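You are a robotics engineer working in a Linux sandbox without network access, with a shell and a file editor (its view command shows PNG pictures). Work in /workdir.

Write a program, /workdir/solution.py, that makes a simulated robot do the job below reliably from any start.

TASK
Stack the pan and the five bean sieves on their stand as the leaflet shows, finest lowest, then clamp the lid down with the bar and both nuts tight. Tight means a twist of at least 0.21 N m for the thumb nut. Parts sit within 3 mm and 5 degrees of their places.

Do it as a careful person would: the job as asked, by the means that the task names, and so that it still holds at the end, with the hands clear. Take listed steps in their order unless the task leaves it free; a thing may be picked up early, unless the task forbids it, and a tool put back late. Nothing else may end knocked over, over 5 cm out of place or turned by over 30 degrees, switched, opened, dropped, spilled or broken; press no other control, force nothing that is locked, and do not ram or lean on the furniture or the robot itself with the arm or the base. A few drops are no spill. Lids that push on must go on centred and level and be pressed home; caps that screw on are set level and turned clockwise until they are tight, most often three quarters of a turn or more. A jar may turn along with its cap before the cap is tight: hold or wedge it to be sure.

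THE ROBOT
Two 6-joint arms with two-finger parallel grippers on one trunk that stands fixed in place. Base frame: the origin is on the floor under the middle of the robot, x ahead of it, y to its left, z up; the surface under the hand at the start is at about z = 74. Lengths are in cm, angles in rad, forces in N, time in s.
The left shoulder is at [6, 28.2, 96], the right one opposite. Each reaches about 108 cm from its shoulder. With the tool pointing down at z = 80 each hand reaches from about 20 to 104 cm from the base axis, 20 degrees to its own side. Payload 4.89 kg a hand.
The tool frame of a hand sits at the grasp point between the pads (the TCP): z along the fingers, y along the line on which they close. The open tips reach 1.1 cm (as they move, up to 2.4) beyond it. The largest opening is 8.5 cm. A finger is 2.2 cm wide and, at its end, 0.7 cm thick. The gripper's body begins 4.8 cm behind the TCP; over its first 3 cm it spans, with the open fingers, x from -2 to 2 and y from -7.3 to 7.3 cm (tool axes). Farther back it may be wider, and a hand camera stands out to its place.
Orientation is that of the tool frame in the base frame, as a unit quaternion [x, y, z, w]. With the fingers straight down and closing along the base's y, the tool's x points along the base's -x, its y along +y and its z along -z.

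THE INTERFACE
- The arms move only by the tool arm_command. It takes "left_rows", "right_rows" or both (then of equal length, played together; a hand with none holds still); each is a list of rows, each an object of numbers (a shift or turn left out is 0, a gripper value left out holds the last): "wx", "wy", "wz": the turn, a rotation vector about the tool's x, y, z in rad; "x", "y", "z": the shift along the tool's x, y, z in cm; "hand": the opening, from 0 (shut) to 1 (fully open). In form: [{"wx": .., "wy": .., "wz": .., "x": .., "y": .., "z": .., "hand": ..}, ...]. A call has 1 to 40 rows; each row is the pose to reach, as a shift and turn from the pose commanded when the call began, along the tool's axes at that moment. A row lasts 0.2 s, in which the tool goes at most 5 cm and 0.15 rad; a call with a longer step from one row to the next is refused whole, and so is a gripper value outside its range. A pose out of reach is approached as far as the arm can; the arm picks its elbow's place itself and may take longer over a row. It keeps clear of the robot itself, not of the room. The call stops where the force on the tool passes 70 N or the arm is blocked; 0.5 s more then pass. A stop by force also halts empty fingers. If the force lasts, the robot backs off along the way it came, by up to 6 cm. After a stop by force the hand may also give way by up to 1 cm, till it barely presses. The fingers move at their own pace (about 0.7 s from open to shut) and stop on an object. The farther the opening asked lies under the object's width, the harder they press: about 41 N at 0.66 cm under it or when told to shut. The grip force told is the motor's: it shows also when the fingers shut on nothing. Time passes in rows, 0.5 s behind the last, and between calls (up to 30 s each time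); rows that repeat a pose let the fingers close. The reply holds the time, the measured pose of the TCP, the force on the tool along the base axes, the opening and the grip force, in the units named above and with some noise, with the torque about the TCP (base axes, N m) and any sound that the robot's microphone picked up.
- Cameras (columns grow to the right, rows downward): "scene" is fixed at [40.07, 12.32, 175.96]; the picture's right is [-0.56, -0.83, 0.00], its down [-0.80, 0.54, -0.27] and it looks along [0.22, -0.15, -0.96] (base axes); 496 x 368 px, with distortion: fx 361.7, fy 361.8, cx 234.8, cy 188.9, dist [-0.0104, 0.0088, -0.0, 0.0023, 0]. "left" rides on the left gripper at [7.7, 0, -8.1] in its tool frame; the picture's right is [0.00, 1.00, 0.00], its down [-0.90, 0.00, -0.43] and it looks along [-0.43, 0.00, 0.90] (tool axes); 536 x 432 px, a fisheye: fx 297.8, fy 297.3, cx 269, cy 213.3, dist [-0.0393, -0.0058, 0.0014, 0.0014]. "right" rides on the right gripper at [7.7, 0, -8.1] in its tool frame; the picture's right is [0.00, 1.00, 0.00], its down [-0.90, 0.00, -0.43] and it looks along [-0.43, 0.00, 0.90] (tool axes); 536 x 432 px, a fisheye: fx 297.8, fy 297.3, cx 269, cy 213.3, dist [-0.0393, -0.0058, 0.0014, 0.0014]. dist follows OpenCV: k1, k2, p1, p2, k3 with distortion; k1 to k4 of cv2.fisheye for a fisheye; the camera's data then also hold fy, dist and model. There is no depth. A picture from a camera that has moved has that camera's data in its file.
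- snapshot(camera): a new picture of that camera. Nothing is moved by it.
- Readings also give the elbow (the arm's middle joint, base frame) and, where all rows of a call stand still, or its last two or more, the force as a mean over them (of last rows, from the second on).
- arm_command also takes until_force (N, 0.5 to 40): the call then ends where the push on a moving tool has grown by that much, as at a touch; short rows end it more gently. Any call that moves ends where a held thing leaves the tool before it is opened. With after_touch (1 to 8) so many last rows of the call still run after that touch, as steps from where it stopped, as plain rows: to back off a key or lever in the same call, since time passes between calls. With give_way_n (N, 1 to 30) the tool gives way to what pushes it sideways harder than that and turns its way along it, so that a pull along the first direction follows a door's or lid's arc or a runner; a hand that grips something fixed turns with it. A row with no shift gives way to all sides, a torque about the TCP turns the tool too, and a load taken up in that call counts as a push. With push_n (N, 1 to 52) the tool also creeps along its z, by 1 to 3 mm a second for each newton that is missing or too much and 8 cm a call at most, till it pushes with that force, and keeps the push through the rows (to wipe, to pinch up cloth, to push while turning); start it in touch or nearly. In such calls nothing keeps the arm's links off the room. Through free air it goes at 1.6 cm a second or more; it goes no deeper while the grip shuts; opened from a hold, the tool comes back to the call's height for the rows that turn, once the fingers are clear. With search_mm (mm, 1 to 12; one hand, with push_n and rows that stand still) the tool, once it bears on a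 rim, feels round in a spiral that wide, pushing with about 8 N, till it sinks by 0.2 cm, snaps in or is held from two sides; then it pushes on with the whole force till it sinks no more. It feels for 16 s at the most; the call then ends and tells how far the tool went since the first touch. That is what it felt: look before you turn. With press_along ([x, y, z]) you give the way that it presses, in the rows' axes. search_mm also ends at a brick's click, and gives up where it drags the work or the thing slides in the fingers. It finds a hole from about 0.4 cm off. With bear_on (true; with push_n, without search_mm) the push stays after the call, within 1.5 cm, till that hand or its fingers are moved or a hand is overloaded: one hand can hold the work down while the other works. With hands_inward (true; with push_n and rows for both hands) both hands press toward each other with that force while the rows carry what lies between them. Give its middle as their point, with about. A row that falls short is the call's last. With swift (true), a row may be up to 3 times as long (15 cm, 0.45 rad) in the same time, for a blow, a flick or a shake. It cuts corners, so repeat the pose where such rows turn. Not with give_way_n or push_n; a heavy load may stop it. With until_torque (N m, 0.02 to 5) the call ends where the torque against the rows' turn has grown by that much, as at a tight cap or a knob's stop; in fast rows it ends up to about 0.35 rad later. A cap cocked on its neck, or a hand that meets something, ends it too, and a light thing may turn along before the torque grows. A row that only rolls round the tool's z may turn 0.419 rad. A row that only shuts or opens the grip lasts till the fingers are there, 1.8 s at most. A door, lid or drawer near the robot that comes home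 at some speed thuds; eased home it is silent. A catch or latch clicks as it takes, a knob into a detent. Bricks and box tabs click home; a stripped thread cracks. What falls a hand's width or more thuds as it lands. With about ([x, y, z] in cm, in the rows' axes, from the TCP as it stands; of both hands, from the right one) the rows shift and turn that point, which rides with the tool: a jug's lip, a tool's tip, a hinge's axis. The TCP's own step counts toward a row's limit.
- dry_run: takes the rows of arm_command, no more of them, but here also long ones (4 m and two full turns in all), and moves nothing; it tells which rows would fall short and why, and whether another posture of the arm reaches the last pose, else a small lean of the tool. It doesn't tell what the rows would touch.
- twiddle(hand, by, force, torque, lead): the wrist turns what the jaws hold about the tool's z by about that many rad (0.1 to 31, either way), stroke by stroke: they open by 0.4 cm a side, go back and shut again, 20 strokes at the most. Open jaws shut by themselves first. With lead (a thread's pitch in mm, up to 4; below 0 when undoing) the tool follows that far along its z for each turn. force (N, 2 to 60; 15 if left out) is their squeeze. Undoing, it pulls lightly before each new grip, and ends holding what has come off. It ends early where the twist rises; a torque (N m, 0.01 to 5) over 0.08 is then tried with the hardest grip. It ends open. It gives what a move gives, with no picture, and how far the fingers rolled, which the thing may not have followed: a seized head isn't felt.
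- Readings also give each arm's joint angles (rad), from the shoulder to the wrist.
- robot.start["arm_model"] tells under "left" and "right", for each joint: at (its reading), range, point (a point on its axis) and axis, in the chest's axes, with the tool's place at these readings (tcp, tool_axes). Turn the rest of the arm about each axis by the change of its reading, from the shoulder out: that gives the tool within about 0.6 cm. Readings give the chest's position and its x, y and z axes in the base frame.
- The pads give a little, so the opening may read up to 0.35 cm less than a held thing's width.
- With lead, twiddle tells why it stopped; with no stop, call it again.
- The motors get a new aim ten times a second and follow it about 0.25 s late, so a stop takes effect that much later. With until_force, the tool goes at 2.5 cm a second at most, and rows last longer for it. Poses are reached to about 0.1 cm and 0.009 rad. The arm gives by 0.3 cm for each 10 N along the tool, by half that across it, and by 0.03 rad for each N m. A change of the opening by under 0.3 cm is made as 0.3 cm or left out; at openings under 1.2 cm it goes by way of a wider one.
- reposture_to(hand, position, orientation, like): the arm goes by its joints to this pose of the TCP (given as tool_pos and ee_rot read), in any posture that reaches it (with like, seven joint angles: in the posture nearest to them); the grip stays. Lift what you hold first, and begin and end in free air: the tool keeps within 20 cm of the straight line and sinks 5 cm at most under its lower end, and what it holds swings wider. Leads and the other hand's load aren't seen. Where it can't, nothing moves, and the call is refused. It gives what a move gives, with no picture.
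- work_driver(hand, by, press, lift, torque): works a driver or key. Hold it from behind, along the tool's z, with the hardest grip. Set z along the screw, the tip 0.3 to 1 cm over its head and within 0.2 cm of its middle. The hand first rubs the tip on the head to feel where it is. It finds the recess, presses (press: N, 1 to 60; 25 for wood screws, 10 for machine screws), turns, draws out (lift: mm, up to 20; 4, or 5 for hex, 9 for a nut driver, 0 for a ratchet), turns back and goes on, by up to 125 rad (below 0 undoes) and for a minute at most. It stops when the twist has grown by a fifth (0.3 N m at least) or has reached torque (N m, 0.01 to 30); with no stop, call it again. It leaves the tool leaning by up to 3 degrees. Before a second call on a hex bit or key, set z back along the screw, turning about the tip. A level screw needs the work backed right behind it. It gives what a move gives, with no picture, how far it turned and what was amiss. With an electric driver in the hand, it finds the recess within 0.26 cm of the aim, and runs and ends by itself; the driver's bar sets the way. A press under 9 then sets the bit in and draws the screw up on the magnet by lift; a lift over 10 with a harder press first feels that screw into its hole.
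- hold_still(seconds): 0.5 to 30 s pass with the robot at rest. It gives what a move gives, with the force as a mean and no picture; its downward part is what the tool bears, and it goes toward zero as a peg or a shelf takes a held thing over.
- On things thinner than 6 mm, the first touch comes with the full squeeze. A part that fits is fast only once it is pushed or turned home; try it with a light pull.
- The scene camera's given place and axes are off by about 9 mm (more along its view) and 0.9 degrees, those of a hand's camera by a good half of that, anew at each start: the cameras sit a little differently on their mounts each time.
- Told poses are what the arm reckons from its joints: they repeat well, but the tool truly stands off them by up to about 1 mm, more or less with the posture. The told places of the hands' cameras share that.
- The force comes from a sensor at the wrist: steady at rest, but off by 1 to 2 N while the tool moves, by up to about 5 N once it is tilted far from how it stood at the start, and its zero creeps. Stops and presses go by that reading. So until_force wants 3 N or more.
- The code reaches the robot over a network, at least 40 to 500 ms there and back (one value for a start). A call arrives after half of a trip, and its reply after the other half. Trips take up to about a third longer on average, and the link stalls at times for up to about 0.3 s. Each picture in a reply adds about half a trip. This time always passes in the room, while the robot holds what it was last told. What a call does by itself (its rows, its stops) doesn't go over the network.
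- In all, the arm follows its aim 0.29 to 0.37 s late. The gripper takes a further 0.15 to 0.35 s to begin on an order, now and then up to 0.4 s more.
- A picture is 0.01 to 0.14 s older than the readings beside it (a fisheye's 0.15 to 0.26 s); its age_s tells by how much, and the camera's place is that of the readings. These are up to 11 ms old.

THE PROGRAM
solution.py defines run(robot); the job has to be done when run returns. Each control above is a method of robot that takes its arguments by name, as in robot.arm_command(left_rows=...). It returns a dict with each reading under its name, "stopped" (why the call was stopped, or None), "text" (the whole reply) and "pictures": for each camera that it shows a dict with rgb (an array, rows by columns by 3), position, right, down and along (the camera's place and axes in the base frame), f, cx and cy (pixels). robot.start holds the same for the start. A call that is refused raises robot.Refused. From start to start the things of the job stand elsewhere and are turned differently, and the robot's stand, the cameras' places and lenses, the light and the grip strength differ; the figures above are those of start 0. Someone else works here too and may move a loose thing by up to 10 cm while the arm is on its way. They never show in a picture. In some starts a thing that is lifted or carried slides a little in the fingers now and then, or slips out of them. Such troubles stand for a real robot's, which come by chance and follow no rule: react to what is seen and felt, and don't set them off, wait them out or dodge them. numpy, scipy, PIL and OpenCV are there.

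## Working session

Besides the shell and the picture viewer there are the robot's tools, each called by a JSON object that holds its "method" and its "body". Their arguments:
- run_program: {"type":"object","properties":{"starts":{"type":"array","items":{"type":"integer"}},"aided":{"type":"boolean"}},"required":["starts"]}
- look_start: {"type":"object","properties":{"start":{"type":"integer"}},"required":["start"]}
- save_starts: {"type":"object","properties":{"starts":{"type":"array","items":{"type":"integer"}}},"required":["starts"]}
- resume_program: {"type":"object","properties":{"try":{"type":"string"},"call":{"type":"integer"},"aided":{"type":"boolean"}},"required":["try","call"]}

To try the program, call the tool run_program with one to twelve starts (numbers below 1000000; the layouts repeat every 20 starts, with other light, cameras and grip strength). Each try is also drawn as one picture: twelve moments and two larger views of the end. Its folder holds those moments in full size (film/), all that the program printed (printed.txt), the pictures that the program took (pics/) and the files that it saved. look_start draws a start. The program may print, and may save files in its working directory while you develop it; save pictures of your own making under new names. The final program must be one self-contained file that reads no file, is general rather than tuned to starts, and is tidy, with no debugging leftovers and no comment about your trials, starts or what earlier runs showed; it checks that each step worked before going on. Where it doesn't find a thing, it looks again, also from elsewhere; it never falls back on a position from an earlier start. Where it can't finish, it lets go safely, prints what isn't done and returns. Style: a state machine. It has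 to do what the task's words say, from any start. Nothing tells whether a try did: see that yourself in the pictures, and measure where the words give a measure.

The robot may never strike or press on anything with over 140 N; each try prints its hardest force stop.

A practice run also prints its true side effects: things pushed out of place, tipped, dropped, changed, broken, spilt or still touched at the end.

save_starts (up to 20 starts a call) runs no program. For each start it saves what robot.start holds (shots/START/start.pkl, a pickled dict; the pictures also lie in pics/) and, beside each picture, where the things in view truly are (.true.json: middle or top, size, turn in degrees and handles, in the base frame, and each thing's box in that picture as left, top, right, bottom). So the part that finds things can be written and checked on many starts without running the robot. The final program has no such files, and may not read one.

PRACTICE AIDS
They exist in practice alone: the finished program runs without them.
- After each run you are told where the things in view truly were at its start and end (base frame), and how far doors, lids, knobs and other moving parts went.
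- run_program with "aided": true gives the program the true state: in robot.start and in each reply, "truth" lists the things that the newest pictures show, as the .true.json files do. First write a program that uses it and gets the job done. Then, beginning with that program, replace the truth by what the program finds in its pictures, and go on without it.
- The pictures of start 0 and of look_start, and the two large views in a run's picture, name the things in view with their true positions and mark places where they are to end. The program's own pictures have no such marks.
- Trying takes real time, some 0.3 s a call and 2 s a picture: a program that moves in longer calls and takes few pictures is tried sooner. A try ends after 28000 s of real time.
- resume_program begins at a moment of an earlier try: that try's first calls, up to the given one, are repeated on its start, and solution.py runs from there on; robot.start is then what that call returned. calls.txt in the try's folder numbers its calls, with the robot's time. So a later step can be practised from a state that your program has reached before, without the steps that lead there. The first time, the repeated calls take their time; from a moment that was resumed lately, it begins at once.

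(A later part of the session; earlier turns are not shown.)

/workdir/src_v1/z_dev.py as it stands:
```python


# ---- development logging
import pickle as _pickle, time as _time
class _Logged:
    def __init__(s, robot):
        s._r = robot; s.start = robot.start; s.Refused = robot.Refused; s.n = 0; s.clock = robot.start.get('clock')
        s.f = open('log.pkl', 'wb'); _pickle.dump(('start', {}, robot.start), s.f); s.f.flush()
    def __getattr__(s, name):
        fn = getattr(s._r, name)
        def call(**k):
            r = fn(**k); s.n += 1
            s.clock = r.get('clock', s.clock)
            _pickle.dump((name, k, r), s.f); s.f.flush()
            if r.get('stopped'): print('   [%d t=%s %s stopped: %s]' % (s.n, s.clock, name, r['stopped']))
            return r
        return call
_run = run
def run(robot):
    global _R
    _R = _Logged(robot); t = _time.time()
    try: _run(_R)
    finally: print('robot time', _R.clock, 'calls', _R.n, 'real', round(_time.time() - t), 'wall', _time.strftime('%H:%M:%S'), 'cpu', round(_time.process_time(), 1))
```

```bash
cd /workdir && ls && wc -l src/* && cat build.sh && cat src/a_base.py src/b_model.py
```

```text
__pycache__
build.sh
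cal0.npy
cal0.py
dev.py
lay.py
lib0.py
logs.py
mont.py
o0.txt
o1.txt
pics
replay.py
runs
shots
solution.py
src
src_v1
start0
t1.py
t2.py
t3.py
t4.py
t5.py
t6.py
t7.py
t8.py
t9.py
v
vis0.py
   86 src/a_base.py
  160 src/b_model.py
  333 src/c_vision.py
  183 src/d_arm.py
  547 src/e_job.py
    2 src/t_am.py
   11 src/t_dry.py
   18 src/t_survey.py
   35 src/t_torque.py
   23 src/z_dev.py
 1398 total
#!/bin/bash
cd /workdir
if [ "$1" = final ]; then cat src/[a-h]_*.py | grep -v '# dbg$' | cat -s | python3 -c "
import sys,re
s=sys.stdin.read()
s=re.sub(r'\n+(?=(def |class |# -----))', '\n\n\n', s)
s=re.sub(r'(# -{20,}[^\n]*)\n\n\n', r'\1\n\n', s)
sys.stdout.write(s)" > solution.py
else cat src/[a-h]_*.py $@ src/z_dev.py > solution.py; fi
python3 -m py_compile solution.py && wc -l solution.py
"""Stack the pan, the five sieves and the lid on their stand and clamp them with the bar and nuts.

Lengths are in cm, angles in rad.  Poses are 4 x 4 matrices in the base frame; a part's own frame
has its origin in the middle of its foot and z up.
"""
import cv2
import numpy as np
from scipy.spatial.transform import Rotation

TABLE = 74.0
TRAVEL = 103.5          # height of the TCP at which hand and load pass over the rods
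UP = np.array([0.0, 0.0, 1.0])


class Trouble(Exception):
    """A step did not work out."""


# ---------------------------------------------------------------- geometry

def unit(v):
    return v / (np.linalg.norm(v, axis=-1, keepdims=True) + 1e-12)


def wrap(angle):
    return (angle + np.pi) % (2 * np.pi) - np.pi


def direction(angle):
    return np.stack([np.cos(angle), np.sin(angle), 0 * angle], -1)


def frame(position=(0, 0, 0), turn=(0, 0, 0)):
    pose = np.eye(4)
    pose[:3, :3] = Rotation.from_rotvec(turn).as_matrix()
    pose[:3, 3] = position
    return pose


def upright(x, y, z=TABLE, yaw=0.0):
    return frame((x, y, z), (0, 0, yaw))


def carry(pose, points):
    return points @ pose[:3, :3].T + pose[:3, 3]


def inverse(pose):
    return np.linalg.inv(pose)


def shifted(pose, shift):
    return frame(shift) @ pose


def raised(pose, height):
    return shifted(pose, height * UP)


def yaw_of(pose):
    return np.arctan2(pose[1, 0], pose[0, 0])


def tilt_of(pose):
    return np.arccos(np.clip(pose[2, 2], -1, 1))


def apart(a, b):
    """Distance between two poses as seen from above."""
    return np.linalg.norm(a[:2, 3] - b[:2, 3])


def hand_pose(position, heading, lean=(0, 0)):
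    """Fingers down, the camera's side toward `heading`, then leaned by a level rotation vector."""
    pose = frame(position, (lean[0], lean[1], 0))
    x = direction(heading)
    pose[:3, :3] = pose[:3, :3] @ np.column_stack([x, np.cross(-UP, x), -UP])
    return pose


def heading_and_lean(pose):
    axis = np.cross(-UP, pose[:3, 2])
    lean = unit(axis) * np.arctan2(np.linalg.norm(axis), -pose[2, 2])
    return yaw_of(frame(turn=-lean) @ pose), lean[:2]


# ---------------------------------------------------------------- the parts

BRIGHT = np.ones(3) / 3
ANY = np.zeros(3)


def tint(hue):
    """Weights on red, green and blue that answer to a hue and not to grey."""
    return np.cos(np.radians(hue - np.array([0, 120, 240]))) * 2 / 3


class Solid:
    """An upright cylinder (one half size) or box (two), or a hole of that form.

    `tone` is the colour measure that falls from inside to outside of its edges, None if these are not used.
    """

    def __init__(self, half, low, high, tone=None, x=0.0, hole=False, bevel=0.0, ledge=0.0, sides=False, spacing=0.4):
        self.half, self.round = np.broadcast_to(half, 2), np.isscalar(half)
        self.low, self.high, self.middle = low, high, np.array([x, 0.0, 0.0])
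        self.tone, self.hole, self.bevel, self.ledge, self.sides = tone, hole, bevel, ledge, sides
        if self.round:
            count = max(16, int(2 * np.pi * half / spacing))
            self.outward = direction(np.arange(count) * 2 * np.pi / count)
            self.rim = self.middle + half * self.outward
        else:
            rims, normals = [], []
            for k in range(4):
                steps = np.arange(-1, 1, spacing / half[1 - k % 2])[1:] * (half[1 - k % 2] - bevel)
                normal, along = direction(k * np.pi / 2), direction((k + 1) * np.pi / 2)
                rims.append(self.middle + half[k % 2] * normal + np.outer(steps, along))
                normals.append(np.tile(normal, (len(steps), 1)))
            self.rim, self.outward = np.vstack(rims), np.vstack(normals)
        if hole:
            self.outward = -self.outward

    def edges(self, eye):
        """Points of its outline as seen from the eye, with their tangents and the way out of the material."""
        outward, along = self.outward, np.cross(UP, self.outward)
        facing = np.sum((eye - self.rim) * outward, 1) > 0
        points = self.rim + np.where(facing[:, None], self.low * UP + self.ledge * outward, self.high * UP)
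        if self.bevel:
            normal = unit(np.cross(along, points - eye))
            normal *= np.sign(np.sum(normal * outward, 1))[:, None]
            points += self.bevel * (normal - outward - np.outer(np.where(facing, -1, 1), UP))
        if self.hole:
            share = (np.where(facing, self.high, self.low) - eye[2]) / (points[:, 2] - eye[2])
            through = eye + share[:, None] * (points - eye) - self.middle
            keep = np.hypot(through[:, 0], through[:, 1]) < self.half[0] + 0.02 - self.ledge * ~facing
            points, along, outward = points[keep], along[keep], outward[keep]
        if self.sides:
            heights = np.outer(np.arange(self.low + 0.2, self.high - 0.1, 0.4), UP)
            for side in np.outer((1, -1), unit(np.cross(UP, eye - self.middle))):
                points = np.vstack([points, self.middle + self.half[0] * side + heights])
                along = np.vstack([along, np.tile(UP, (len(heights), 1))])
                outward = np.vstack([outward, np.tile(side, (len(heights), 1))])
        return points, along, outward

    def hides(self, eye, points, margin):
        """Which points lie behind it, seen from the eye."""
        start, ray = eye - self.middle, points - eye + 1e-9
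        lower = np.r_[-self.half, self.low] - margin
        upper = np.r_[self.half, self.high] + margin
        a, b = (lower - start) / ray, (upper - start) / ray
        enter, leave = np.minimum(a, b).max(1), np.maximum(a, b).min(1)
        if self.round:
            square = np.sum(ray[:, :2] ** 2, 1)
            nearest = -(ray[:, :2] @ start[:2]) / square
            chord = np.sqrt(np.maximum(nearest ** 2 - (start[:2] @ start[:2] - upper[0] ** 2) / square, 0))
            enter, leave = np.maximum(enter, nearest - chord), np.minimum(leave, nearest + chord)
        return np.maximum(enter, 0) < np.minimum(leave, 1)

    def distance(self, points):
        """How far points are from it, taking it to reach down to the table."""
        flat = np.abs((points - self.middle)[:, :2])
        beside = np.linalg.norm(flat, axis=1, keepdims=True) - self.half[0] if self.round else flat - self.half
        gaps = np.column_stack([beside, points[:, 2] - self.high])
        return np.linalg.norm(np.maximum(gaps, 0), axis=1) + np.minimum(gaps.max(1), 0)


class Part:
    """A thing of the job: what it looks like, and where it was last seen."""

    def __init__(self, name, kind, solids, hue=None):
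        self.name, self.kind, self.solids, self.hue = name, kind, solids, hue
        self.round = solids[0].round
        self.pose = None

    def edges(self, eye):
        found = []
        for solid in self.solids:
            if solid.tone is not None:
                points, along, outward = solid.edges(eye)
                keep = np.ones(len(points), bool)
                for other in self.solids:
                    if other is not solid and other.high > solid.high and not other.hole:
                        keep &= ~other.hides(eye, points + 0.25 * outward, 0.02)
                found.append(np.hstack([points, along, outward, np.tile(solid.tone, (len(points), 1))])[keep])
        return np.hsplit(np.vstack(found), 4)


RING, WALL, PITCH, SPIGOT = 5.35, 0.35, 2.8, 0.8
PLATE, ROD, ROD_TOP = 2.0, 7.6, 22.3
NUT, NUT_HEIGHT, BAR_HEIGHT, LID_TOP = 1.47, 1.6, 1.2, 1.25
SIEVES = {"blue": 222, "green": 124, "yellow": 47, "orange": 23, "red": 1}      # finest first; hue
BRASS = 42


def circle(radius, height, tone=ANY, hole=False, spacing=0.4):
    return Solid(radius, height - 0.001, height, tone, hole=hole, spacing=spacing)


def sieve(name, hue):
    top = SPIGOT + PITCH
    return Part(name, "ring", [Solid(RING, SPIGOT, top, tint(hue)),
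                               Solid(RING - WALL, 1.0, top + 0.03, tint(hue), hole=True, ledge=0.3)], hue)


def pan():
    top = SPIGOT + PITCH
    return Part("pan", "ring", [Solid(RING, SPIGOT, top, ANY), circle(RING - 0.04, top),
                                Solid(RING - WALL, 1.0, top, ANY, hole=True), circle(RING - WALL, top, hole=True)])


def lid():
    return Part("lid", "lid", [Solid(RING, SPIGOT, LID_TOP), circle(RING, LID_TOP),
                               Solid(0.84, LID_TOP, 3.3, -BRIGHT, sides=True, spacing=0.2)])


def bar():
    holes = [Solid(radius, 0.05, BAR_HEIGHT, -BRIGHT, x, hole=True) for radius, x in ((0.5, -ROD), (1.05, 0), (0.5, ROD))]
    return Part("bar", "bar", [Solid((9.2, 1.7), 0, BAR_HEIGHT, -BRIGHT, bevel=0.05, spacing=0.3), *holes])


def nut(name):
    return Part(name, "nut", [Solid(NUT, 0.4, NUT_HEIGHT, tint(BRASS), spacing=0.3), circle(NUT, NUT_HEIGHT, spacing=0.3),
                              circle(0.37, NUT_HEIGHT, BRIGHT, hole=True)])


def stand():
    solids = [Solid((9.8, 6.6), 0.4, PLATE, -BRIGHT, bevel=0.25)]
    for x in (-ROD, ROD):
        solids += [Solid(0.8, PLATE, PLATE + 0.8, ANY, x), Solid(0.4, PLATE + 0.8, ROD_TOP, ANY, x, sides=True)]
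    return Part("stand", "stand", solids)


def rod_tip():
    return Part("rod", "rod", [Solid(0.4, -1.1, 0, BRIGHT, bevel=0.05, sides=True, spacing=0.1)])


def hand_solids(width):
    """The gripper as boxes, each with its frame in the tool's."""
    solids = [(frame(), Solid((2.0, 4.0), -9.0, -4.8))]
    for side in (-1, 1):
        for near, far, depth, low, high in ((0, 0.7, 1.1, -1.4, 2.4), (0.3, 1.5, 1.35, -3.0, 1.3),
                                            (0.2, 7.3 - width / 2, 2.0, -9.0, -2.2)):
            solids.append((frame((0, side * (width + near + far) / 2, 0)), Solid((depth, (far - near) / 2), low, high)))
    return solids
```

```bash
cd /workdir && cat src/c_vision.py
```

```text
# ---------------------------------------------------------------- seeing

class View:
    """A picture from a hand's fisheye camera, with its colours taken relative to the table's."""

    def __init__(self, picture, arm):
        self.arm, self.hand = arm, arm.pose.copy()
        axes = Rotation.from_matrix(np.column_stack([picture["right"], picture["down"], picture["along"]]))
        self.told = frame(picture["position"], axes.as_rotvec())
        self.focus = np.array([picture["f"], picture["fy"]])
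        self.centre = np.array([picture["cx"], picture["cy"]])
        self.lens = np.r_[np.ravel(picture["dist"])[3::-1], 1.0]
        self.fingers = [(self.hand @ place, solid) for place, solid in hand_solids(arm.width)]
        pixels = picture["rgb"][:260:3, 40:-40:3].reshape(-1, 3).astype(float)
        level = pixels.mean(1)
        plain = (np.ptp(pixels, axis=1) < 0.35 * level) & (level > np.percentile(level, 35)) & (pixels.max(1) < 250)
        self.white = np.median(pixels[plain if plain.any() else slice(None)], axis=0)
        self.image = (picture["rgb"] / self.white).astype(np.float32)

    @property
    def camera(self):
        return self.told @ frame(self.arm.mount[:3], self.arm.mount[3:])

    def project(self, points):
        q = carry(inverse(self.camera), points)
        radius = np.hypot(q[..., 0], q[..., 1]) + 1e-9
        angle = np.minimum(np.arctan2(radius, q[..., 2]), 1.5)
        return q[..., :2] * (angle * np.polyval(self.lens, angle ** 2) / radius)[..., None] * self.focus + self.centre

    def shows(self, points, others=()):
        """Which points are in the picture and hidden neither by the fingers nor by the other parts."""
        pixels, eye = self.project(points), self.camera[:3, 3]
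        seen = np.all((pixels > 3) & (pixels < np.array(self.image.shape[1::-1]) - 4), 1)
        seen &= np.linalg.norm((pixels - self.centre) / self.focus, axis=1) < 0.95
        for pose, solid in self.fingers + [(part.pose, solid) for part in others for solid in part.solids]:
            if not solid.hole:
                back = inverse(pose)
                seen &= ~solid.hides(carry(back, eye), carry(back, points + 0.4 * unit(eye - points)), 0.12)
        return seen

    def sample(self, pixels):
        pixels = pixels.astype(np.float32)
        return cv2.remap(self.image, pixels[..., 0], pixels[..., 1], cv2.INTER_CUBIC, borderMode=cv2.BORDER_REPLICATE)


class Outline:
    """The edges that a part at a supposed pose has in one view, and the contrast across each of them."""

    STEP = 0.5

    def __init__(self, view, part, pose, others=(), reach=0.0):
        self.view, self.part, self.pose = view, part, pose
        points, along, outward, tone = part.edges(carry(inverse(pose), view.camera[:3, 3]))
        seen = view.shows(carry(pose, points), others)
        self.count, self.share = int(seen.sum()), seen.mean()
        if self.count < 8:
            self.count = 0
            return
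        self.points, tone = carry(pose, points[seen]), tone[seen]
        self.pixels = view.project(self.points)
        slope = np.stack([view.project(self.points + 0.01 * axis) - self.pixels for axis in np.eye(3)], -1) / 0.01
        along = unit(np.einsum("nij,nj->ni", slope, along[seen] @ pose[:3, :3].T))
        self.normal = along[:, ::-1] * (1, -1)
        self.normal *= np.sign(np.einsum("ni,nij,nj->n", self.normal, slope, outward[seen] @ pose[:3, :3].T))[:, None]
        self.gain = np.einsum("ni,nij->nj", self.normal, slope)
        self.half = int((reach * np.linalg.norm(self.gain, axis=1).max() + 4) / self.STEP)
        across = np.arange(-self.half - 1, self.half + 2) * self.STEP
        line = self.pixels[:, None] + self.normal[:, None] * across[:, None]
        self.colours = sum(view.sample(line + k * along[:, None]) for k in (-1, 0, 1)) / 3
        fall = self.colours[:, :-2] - self.colours[:, 2:]
        self.contrast = np.where(tone.any(1)[:, None], np.maximum(np.einsum("nkc,nc->nk", fall, tone), 0),
                                 np.linalg.norm(fall, axis=2) / np.sqrt(3))

    def motion(self, pose):
        """Pixels by which each edge moves per shift and turn of the given frame, along its own axes."""
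        return np.hstack([self.gain @ pose[:3, :3], np.cross(self.points - pose[:3, 3], self.gain) @ pose[:3, :3]])

    def score(self, moves):
        """How much contrast the edges meet after each of several moves (edges by moves, in pixels)."""
        index = np.clip(np.rint(moves / self.STEP).astype(int) + self.half, 0, 2 * self.half)
        return np.take_along_axis(self.contrast / (self.contrast + 0.05), index, 1).sum(0)

    def offsets(self, window):
        """How far off the picture has each edge, in pixels, and how strong it is there."""
        c, rows = self.contrast, np.arange(self.count)
        across = (np.arange(c.shape[1]) - self.half) * self.STEP
        peak = np.zeros_like(c)
        peak[:, 1:-1] = c[:, 1:-1] * ((c[:, 1:-1] >= c[:, :-2]) & (c[:, 1:-1] > c[:, 2:]))
        peak *= (np.abs(across) <= window) / (1 + (across / window) ** 2)
        best = np.clip(peak.argmax(1), 1, c.shape[1] - 2)
        before, top, after = c[rows, best - 1], c[rows, best], c[rows, best + 1]
        between = np.clip(0.5 * (before - after) / np.minimum(before - 2 * top + after, -1e-6), -0.5, 0.5)
        return across[best] + between * self.STEP, top * (peak.max(1) > 0)

    def weights(self, window):
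        offsets, strength = self.offsets(window)
        return offsets, strength ** 2 / (strength ** 2 + 0.07 ** 2) / (1 + (offsets / (0.35 * window)) ** 2)

    def match(self):
        """Share of the edges that the picture has where they should be."""
        if not self.count:
            return 0.0
        offsets, strength = self.offsets(2.5)
        limit = max(1.0, 0.07 * np.median(np.linalg.norm(self.gain, axis=1)))
        return np.mean((strength > 0.03) & (np.abs(offsets) < limit))


def moved(pose, twist):
    return pose @ frame(twist[:3], twist[3:])


def outlines(views, part, pose, others, reach=0.0):
    return [line for line in (Outline(view, part, pose, others, reach) for view in views) if line.count]


def slide(views, part, pose, others, reach):
    """The pose, moved level by up to `reach` to where the part's edges meet most contrast."""
    lines = outlines(views, part, pose, others, 1.5 * reach)
    steps = np.linspace(-reach, reach, 15)
    turns = [0.0] if part.round else np.linspace(-reach, reach, 9) / 14
    twists = np.array([(x, y, 0, 0, 0, turn) for x in steps for y in steps for turn in turns])
    if not lines:
        return pose
    return moved(pose, twists[np.argmax(sum(line.score(line.motion(pose) @ twists.T) for line in lines))])


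def settle(views, part, pose, others, freedom, windows=(2.5, 2.0, 1.5, 1.5)):
    """Least squares on the edges; `freedom` is how far each shift and turn may be expected to go."""
    freedom, total = np.asarray(freedom, float), np.zeros(6)
    for window in windows:
        normal, right = np.eye(6), -total / (freedom + 1e-9)
        for line in outlines(views, part, pose, others):
            offsets, weights = line.weights(window)
            motion = line.motion(pose) * freedom
            normal += 0.3 * motion.T @ (motion * weights[:, None])
            right += 0.3 * motion.T @ (offsets * weights)
        twist = np.linalg.solve(normal, right) * freedom
        pose, total = moved(pose, twist), total + twist
    return pose


def level_freedom(part):
    return np.array([2, 2, 0, 0, 0, 0 if part.round else 0.2])


def fit(views, part, pose, others=(), reach=0.6):
    """The pose of a part that stands level near the given pose."""
    while reach > 0.15:
        pose, reach = slide(views, part, pose, others, reach), reach / 2.5
    return settle(views, part, pose, others, level_freedom(part))


def calibrate(arm, views, parts, others):
    """Find how the camera really sits on the hand, from several views of the same parts.

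    Returns the poses of the parts as this arm sees them.
    """
    poses = [part.pose for part in parts]
    own = {(i, view): fit([view], part, part.pose, others(part), 1.2) for i, part in enumerate(parts) for view in views}
    spread = np.r_[0.5, 0.5, 0.7, 0.012, 0.012, 0.012, np.concatenate([level_freedom(part) for part in parts]), 0.5]
    for window in (3, 3, 3, 2.5, 2, 1.5, 1.5, 1.5):
        normal, right = np.eye(len(spread)), np.zeros(len(spread))
        right[:6] = -arm.mount / spread[:6]
        for i, part in enumerate(parts):
            for view in views:
                line = Outline(view, part, own.get((i, view), poses[i]), others(part))
                if line.share < 0.4 or not line.count or (window < 3 and line.match() < 0.4):
                    continue
                offsets, weights = line.weights(window)
                if own:
                    there = carry(poses[i] @ inverse(line.pose), line.points)
                    gap = np.sum((line.points - there) * line.gain, 1)
                    offsets, weights = offsets + gap, weights * (line.match() > 0.4) / (1 + np.mean(gap ** 2) / 25)
                motion = np.zeros((line.count, len(spread)))
                motion[:, :6] = -line.motion(view.camera)
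                motion[:, 6 * i + 6:6 * i + 12] = line.motion(poses[i])
                motion[:, -1] = 1
                motion *= spread
                normal += 0.1 * motion.T @ (motion * weights[:, None])
                right += 0.1 * motion.T @ (offsets * weights)
        step = np.linalg.solve(normal, right) * spread
        arm.mount = arm.mount + step[:6]
        poses = [moved(pose, twist) for pose, twist in zip(poses, step[6:-1].reshape(-1, 6))]
        own = {}
    return poses


def ramp(value, none, full):
    return np.clip((value - none) / (full - none), 0, 1)


def blurred(image, size):
    return cv2.GaussianBlur(image, (0, 0), size)


class Plan:
    """A view redrawn as a map of the level at some height, for finding parts by colour and form."""

    CELL, MARGIN = 0.3, 12.0

    def __init__(self, view, height, area, others=()):
        xs, ys = (np.arange(low - self.MARGIN, high + self.MARGIN, self.CELL) for low, high in area)
        self.points = np.stack([*np.meshgrid(xs, ys), np.full((len(ys), len(xs)), height)], -1)
        coarse = self.points[1::3, 1::3]
        shown = view.shows(coarse.reshape(-1, 3), others).reshape(coarse.shape[:2]).astype(np.float32)
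        self.shown = (cv2.resize(shown, (len(xs), len(ys))) > 0.9).astype(np.float32)
        self.image = np.maximum(view.sample(view.project(self.points)), 1e-3)
        self.hue, self.vivid, self.light = cv2.split(cv2.cvtColor(self.image, cv2.COLOR_RGB2HSV))
        reach = np.arange(-40, 41) * self.CELL
        self.x, self.y = np.meshgrid(reach, reach)

    def coloured(self, hue, vivid=0.3, spread=11):
        off = np.abs((self.hue - hue + 180) % 360 - 180)
        return ramp(off, spread + 3, spread - 3) * ramp(self.vivid, 0.65 * vivid, vivid)

    def plain(self):
        return ramp(self.vivid, 0.25, 0.15) * ramp(self.light, 0.45, 0.6)

    def black(self):
        return ramp(self.light, 0.45, 0.33) * ramp(self.vivid, 0.4, 0.3)

    def mean(self, values, zone, least=0.5):
        """The mean over a zone laid round each cell, zero where too little of the zone is seen."""
        rows, columns = (np.flatnonzero(zone.any(axis)) for axis in (1, 0))
        zone = zone[rows[0]:rows[-1] + 1, columns[0]:columns[-1] + 1].astype(np.float32) / zone.sum()
        total, seen = (cv2.filter2D(a, -1, zone, borderType=cv2.BORDER_CONSTANT)
                       for a in (np.float32(values) * self.shown, self.shown))
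        return total / np.maximum(seen, least)

    def band(self, inner, outer):
        radius = np.hypot(self.x, self.y)
        return (radius >= inner) & (radius <= outer)

    def oblong(self, half, yaw):
        c, s = np.cos(yaw), np.sin(yaw)
        return (np.abs(c * self.x + s * self.y) <= half[0]) & (np.abs(c * self.y - s * self.x) <= half[1])

    def roundness(self, radii):
        """How much of a circle's edge runs round each cell."""
        smooth = blurred(np.log(self.light), 0.7)
        down, right = (g * cv2.erode(self.shown, np.ones((5, 5))) for g in np.gradient(smooth))
        total = np.zeros_like(smooth)
        for c, s, _ in direction(np.arange(16) * np.pi / 16):
            across, along = np.abs(right * c + down * s), np.abs(down * c - right * s)
            edge = np.float32(np.maximum(across - 2 * along, 0) / (across + 0.02))
            for side in (-1, 1):
                total += np.max([np.roll(edge, np.rint(side * r * np.array([s, c]) / self.CELL).astype(int), (0, 1))
                                 for r in radii], axis=0)
        return total / 32

    def likeness(self, part):
        """For each cell, how like the part it looks there, and at which yaw."""
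        if not part.round:
            half = part.solids[0].half
            body = self.black() if part.kind == "bar" else self.coloured(210, 0.1, 25) * ramp(self.vivid, 0.35, 0.25)
            yaws = np.arange(0, np.pi, 0.1 if part.kind == "bar" else 0.16)
            scores = np.array([self.mean(body, self.oblong(half, yaw), 0.7) -
                               self.mean(body, self.oblong(half + 2, yaw) & ~self.oblong(half + 0.6, yaw))
                               for yaw in yaws])
            return scores.max(0), yaws[scores.argmax(0)]
        if part.kind == "nut":
            shine = ramp(self.light / np.maximum(blurred(self.light, 8), 1e-3), 1.12, 1.3)
            body = np.maximum(self.coloured(BRASS, 0.35), shine)
            score = self.mean(body, self.band(0.5, 1.4), 0.8) - 1.5 * self.mean(body, self.band(2.3, 3.0))
        elif part.kind == "lid":
            score = self.mean(self.black(), self.band(0, 0.7), 0.8) * self.mean(self.plain(), self.band(2.2, 4.2)) ** 3
        elif part.hue is None:
            floor = self.mean(self.plain(), self.band(0, 5.0)) ** 4 * (1 - self.mean(self.black(), self.band(0, 3)) * 15)
            score = 1.5 * self.roundness((RING - WALL, RING)) * floor
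        else:
            body = self.coloured(part.hue, 0.27, 11 if part.hue < 90 else 18)
            score = (1.3 * self.mean(body, self.band(4.6, 5.6)) - self.mean(body, self.band(0, 2.5))
                     - self.mean(body, self.band(7.5, 8.5)))
        return score, 0 * score

    def candidates(self, part, count=3, least=0.3):
        score, yaws = self.likeness(part)
        edge = int(self.MARGIN / self.CELL)
        score = score[edge:-edge, edge:-edge].copy()
        points, yaws = self.points[edge:-edge, edge:-edge], yaws[edge:-edge, edge:-edge]
        found = []
        while len(found) < count and score.max() > least:
            best = np.unravel_index(score.argmax(), score.shape)
            found.append((score[best], upright(*points[best][:2], TABLE, yaws[best])))
            score[np.linalg.norm(points - points[best], axis=-1) < max(part.solids[0].half)] = 0
        return found


def sightings(view, part, area, others=()):
    """Where a part like this stands on the table within the area, as (certainty, pose)."""
    height = TABLE + {"ring": 2.4 if part.hue is not None else 3.6, "lid": 2.3}.get(part.kind, 1.2)
    found = []
    for likeness, pose in Plan(view, height, area, others).candidates(part):
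        pose = fit([view], part, pose, others, 0.6 if part.kind == "nut" else 1.2)
        loose = settle([view], part, pose, others, level_freedom(part) + (0, 0, 0.7, 0, 0, 0))
        line = Outline(view, part, pose if view.arm.calibrated else loose, others)
        free = all(other.solids[0].distance(carry(inverse(other.pose), pose[None, :3, 3] + UP))[0]
                   > min(part.solids[0].half) - 1 for other in others)
        if line.share > 0.45 and line.match() > 0.5 and free:
            found.append((min(likeness, 0.8) * line.match() * line.share ** 0.5, pose))
    return found


def agreement(views, part, pose, others):
    """How well the views bear a pose out, or None if they hardly show the place."""
    lines = [line for line in outlines(views, part, pose, others) if line.share > 0.3]
    return np.average([line.match() for line in lines], weights=[line.count for line in lines]) if lines else None


def in_hand(view, part, expected):
    """Where a held part lies in the tool's frame, or None if it is not seen there."""
    turning = 0 if part.round else 0.03
    pose = slide([view], part, view.hand @ expected, (), 0.3)
    firm = settle([view], part, pose, (), (0.3, 0.3, 0.02, 0.003, 0.003, turning))
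    loose = settle([view], part, firm, (), (0.3, 0.3, 0.3, 0.05, 0.05, turning))
    if Outline(view, part, loose).match() < 0.7:
        pivot = view.hand @ frame((0, 0, 1.5))
        trials = [slide([view], part, pivot @ frame((0, 0, sink), (0, angle, 0)) @ inverse(pivot) @ view.hand @ expected, (), 0.7)
                  for sink in (0, 0.4, 0.8) for angle in np.arange(-0.42, 0.43, 0.07)]
        trials = sorted(trials, key=lambda trial: -Outline(view, part, trial).match())[:3]
        trials = [settle([view], part, trial, (), (0.5, 0.5, 0.5, 0.1, 0.1, turning), (5, 4, 3, 2, 1.5, 1.5)) for trial in trials]
        loose = max([loose, *trials], key=lambda trial: Outline(view, part, trial).match())
    gain = Outline(view, part, loose).match() - Outline(view, part, firm).match()
    change = inverse(firm) @ loose
    pose = loose if gain > 0.08 and (abs(change[2, 3]) > 0.12 or tilt_of(change) > 0.02) else firm
    print('      in hand', part.name, fmt(inverse(view.hand) @ firm), '%.2f' % Outline(view, part, firm).match(), '| loose', fmt(inverse(view.hand) @ loose), '%.2f' % Outline(view, part, loose).match(), 'LOOSE' if pose is loose else '')  # dbg
    return inverse(view.hand) @ pose if Outline(view, part, pose).match() > 0.45 else None


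def fmt(pose):  # dbg
    return '(%.2f %.2f %.2f t %.1f %.1f y %.1f)' % (*pose[:3, 3], *np.degrees(pose[:2, 2]), np.degrees(yaw_of(pose)))  # dbg
```

```bash
cd /workdir && cat src/d_arm.py src/z_dev.py
```

```text
# ---------------------------------------------------------------- arms

class Arm:
    """One arm with its gripper and camera."""

    WRIST, OFFSET, KNUCKLE, REACH, ROLL = 24.2, 13.7, 10.0, 80.2, 2.85
    OPEN = 8.5

    def __init__(self, robot, side):
        self.robot, self.side = robot, side
        self.sign = 1 if side == "right" else -1
        self.base = np.add(robot.start["arm_model"][side]["point"][0], robot.start["chest position"])
        self.mount, self.calibrated = np.zeros(6), False
        self.note(robot.start)

    def note(self, reply):
        side = self.side
        self.pose = frame(reply[side + "_tool_pos"], Rotation.from_quat(reply[side + "_ee_rot"]).as_rotvec())
        self.width = reply[side + "_width"]
        self.force = np.array(reply.get(side + "_mean force", reply[side + "_wrist_force"]), float)
        self.twist = reply[side + "_torque"][2]
        self.roll = self.sign * reply[side + "_joint angles"][6]
        self.stopped = reply["stopped"]

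    @property
    def position(self):
        return self.pose[:3, 3].copy()

    def posture(self, pose):
        """The arm's bearing, its stretch from the shoulder, and where its outer wrist joint is."""
        wrist = pose[:3, 3] - self.WRIST * pose[:3, 2] - self.base
        span = max(np.hypot(wrist[0], wrist[1]), self.OFFSET + 1)
        bearing = np.arctan2(wrist[1], wrist[0]) - self.sign * np.arcsin(self.OFFSET / span)
        across = direction(bearing + np.pi / 2)
        knuckle = wrist - self.sign * self.OFFSET * across - self.KNUCKLE * unit(np.cross(pose[:3, 2], across))
        return bearing, np.linalg.norm(knuckle), knuckle + self.base

    def roll_at(self, pose):
        return wrap(np.pi + self.posture(pose)[0] - heading_and_lean(pose)[0])

    def reaches(self, pose):
        return 16 < self.posture(pose)[1] < self.REACH and abs(self.roll_at(pose)) < self.ROLL

    def within_reach(self, pose):
        """The pose, with the fingers leaned outward as far as it takes to get there."""
        pose = pose.copy()
        for _ in range(40):
            bearing, stretch, _ = self.posture(pose)
            if stretch < self.REACH:
                break
            turn = direction(bearing - np.pi / 2) * max(0.002, (stretch - self.REACH) / 30)
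            pose[:3, :3] = frame(turn=turn)[:3, :3] @ pose[:3, :3]
        return pose

    def coordinates(self, pose):
        """Position, lean and a heading that is unwrapped within the range of the wrist."""
        lean = heading_and_lean(pose)[1]
        return np.r_[pose[:3, 3], np.pi + self.posture(pose)[0] - self.roll_at(pose), lean]

    def trace(self, targets, speed):
        """Coordinates for each row of a straight path through the targets."""
        corners = np.array([self.coordinates(pose) for pose in [self.pose, *targets]])
        steps = np.diff(corners, axis=0)
        cost = np.maximum(np.linalg.norm(steps[:, :3], axis=1) / speed, np.linalg.norm(steps[:, 3:], axis=1) / 0.13)
        clock = np.r_[0, np.cumsum(cost + 1e-6)]
        ticks = np.linspace(0, clock[-1], int(np.ceil(clock[-1])) + 1)
        return np.column_stack([np.interp(ticks, clock, column) for column in corners.T])

    def rows(self, trace, opening=None):
        """Rows that follow a trace from the present pose, eased at both ends."""
        padded = np.vstack([trace[:1], trace, trace[-1:], trace[-1:]])
        rows, start, before = [], inverse(self.pose), self.pose
        for c in (padded[:-2] + padded[1:-1] + padded[2:]) / 3:
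            pose = hand_pose(c[:3], c[3], c[4:])
            if self.posture(pose)[1] > self.REACH + 0.7:
                pose = self.within_reach(pose)
            gap = Rotation.from_matrix(before[:3, :3].T @ pose[:3, :3]).as_rotvec()
            parts = int(np.linalg.norm(gap) / 0.147) + 1
            for share in np.arange(1, parts + 1) / parts:
                between = before @ frame(turn=share * gap)
                between[:3, 3] += share * (pose[:3, 3] - before[:3, 3])
                rows.append(row(start @ between, opening))
            before = pose
        return rows

    def send(self, rows, **options):
        self.note(self.robot.arm_command(**{self.side + "_rows": rows}, **options))
        return self.stopped

    def go(self, *targets, speed=4.5, opening=None, **options):
        """Move through the targets; returns why the arm stopped early, or None."""
        for piece in pieces(self.trace(targets, speed)):
            if self.send(self.rows(piece, opening), **options):
                break
        return self.stopped

    def route(self, target, height=TRAVEL):
        """Up, across and down to the target."""
        level = max(height, min(self.pose[2, 3], target[2, 3]))
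        corners = [self.within_reach(raised(end, level - end[2, 3])) for end in (self.pose, target) if end[2, 3] < level - 0.3]
        return [*corners, target]

    def grip(self, opening):
        self.send([row(opening=opening)] * 2)

    def touch(self, target, force=6.0, speed=0.3):
        """Creep toward a target; returns whether something was met on the way."""
        return self.go(target, speed=speed, until_force=force) is not None

    def spin(self, angle, opening, advance=0.0, step=0.4, centre=None, **options):
        """Set the grip, go to `centre` if given, and roll about the fingers' axis, clockwise from above."""
        start = np.eye(4) if centre is None else inverse(self.pose) @ hand_pose(centre, heading_and_lean(self.pose)[0])
        shares = np.linspace(0, 1, int(abs(angle) / step) + 2)
        rows = [row(start @ frame(advance * share * UP, angle * share * UP), opening) for share in shares]
        return self.send([row(opening=opening), *rows], **options)

    def rest(self, seconds=0.5):
        self.note(self.robot.hold_still(seconds=seconds))

    def look(self):
        self.rest()
        return View(self.robot.snapshot(camera=self.side)["pictures"][self.side], self)

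    def underside(self, pose, opening):
        """Points on the downward faces of the hand and the wrist."""
        inner, tip = opening / 2, fingertip(opening)
        faces = [(-2, 2, 0, inner, -4.8), (-1.1, 1.1, inner, inner + 0.7, tip), (-1.35, 1.35, inner, inner + 1.5, tip - 1.4),
                 (-2, 2, inner, inner + 2.5, -2.0), (-2, 2, inner, min(inner + 4.3, 7.3), -3.5),
                 (-2, 2, inner, 6.5 + 0.1 * opening, -5.0), (-5.7, 10, 0, 2, -7.5)]
        points = np.array([(x, side * y, z) for back, front, near, far, z in faces for side in (-1, 1)
                           for x in np.linspace(back, front, int(front - back) + 2)
                           for y in np.linspace(near, far, int(far - near) + 2)])
        around = direction(np.arange(24) * np.pi / 12)
        flange = np.vstack([4.6 * around - height * UP for height in (8, 13, 18)])
        bearing, _, knuckle = self.posture(pose)
        across = self.sign * direction(bearing + np.pi / 2)
        joints = np.array([pose[:3, 3] - self.WRIST * pose[:3, 2], knuckle + self.OFFSET * across, knuckle - 2 * across])
        axis = np.vstack([np.linspace(a, b, 8) for a, b in zip(joints, joints[1:])])
        rim = 3 * around[::4] - 3.5 * UP
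        return np.vstack([carry(pose, points), carry(pose, flange), axis - 4.5 * UP, (axis[:, None] + rim).reshape(-1, 3)])

    def right_edge(self, pose):
        """How far to the right the hand or the wrist comes."""
        return min(pose[1, 3] - 10, self.posture(pose)[2][1] - 6)


def fingertip(opening):
    """How far the fingers reach beyond the TCP."""
    return 2.4 - 1.3 * (opening / Arm.OPEN) ** 2.3


def row(step=np.eye(4), opening=None):
    turn = Rotation.from_matrix(step[:3, :3]).as_rotvec()
    values = dict(zip(("x", "y", "z", "wx", "wy", "wz"), map(float, (*step[:3, 3], *turn))))
    if opening is not None:
        values["hand"] = opening / Arm.OPEN
    return values


def pieces(trace, longest=22):
    """Cut a trace into stretches that fit one call each."""
    count = int(np.ceil((len(trace) - 1) / longest))
    cuts = np.linspace(0, len(trace) - 1, count + 1).round().astype(int)
    return [trace[a:b + 1] for a, b in zip(cuts, cuts[1:])]


def go_together(arms, routes, opening=None):
    """Move both arms at once, each along its own route."""
    traces = [arm.trace(route, 4.5) for arm, route in zip(arms, routes)]
    count = max(map(len, traces))
    traces = [np.vstack([trace, trace[[-1] * (count - len(trace))]]) for trace in traces]
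    for stretch in zip(*map(pieces, traces)):
        rows = [arm.rows(piece, opening) for arm, piece in zip(arms, stretch)]
        count = max(map(len, rows))
        reply = arms[0].robot.arm_command(
            **{arm.side + "_rows": own + own[-1:] * (count - len(own)) for arm, own in zip(arms, rows)})
        for arm in arms:
            arm.note(reply)
        if reply["stopped"]:
            return reply["stopped"]
    return None




# ---- development logging
import pickle as _pickle, time as _time
class _Logged:
    def __init__(s, robot):
        s._r = robot; s.start = robot.start; s.Refused = robot.Refused; s.n = 0; s.clock = robot.start.get('clock')
        s.f = open('log.pkl', 'wb'); _pickle.dump(('start', {}, robot.start), s.f); s.f.flush()
    def __getattr__(s, name):
        fn = getattr(s._r, name)
        def call(**k):
            r = fn(**k); s.n += 1
            s.clock = r.get('clock', s.clock)
            _pickle.dump((name, k, r), s.f); s.f.flush()
            if r.get('stopped'): print('   [%d t=%s %s stopped: %s]' % (s.n, s.clock, name, r['stopped']))
            return r
        return call
_run = run
def run(robot):
    global _R
    _R = _Logged(robot); t = _time.time()
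    try: _run(_R)
    finally: print('robot time', _R.clock, 'calls', _R.n, 'real', round(_time.time() - t), 'wall', _time.strftime('%H:%M:%S'), 'cpu', round(_time.process_time(), 1))
```

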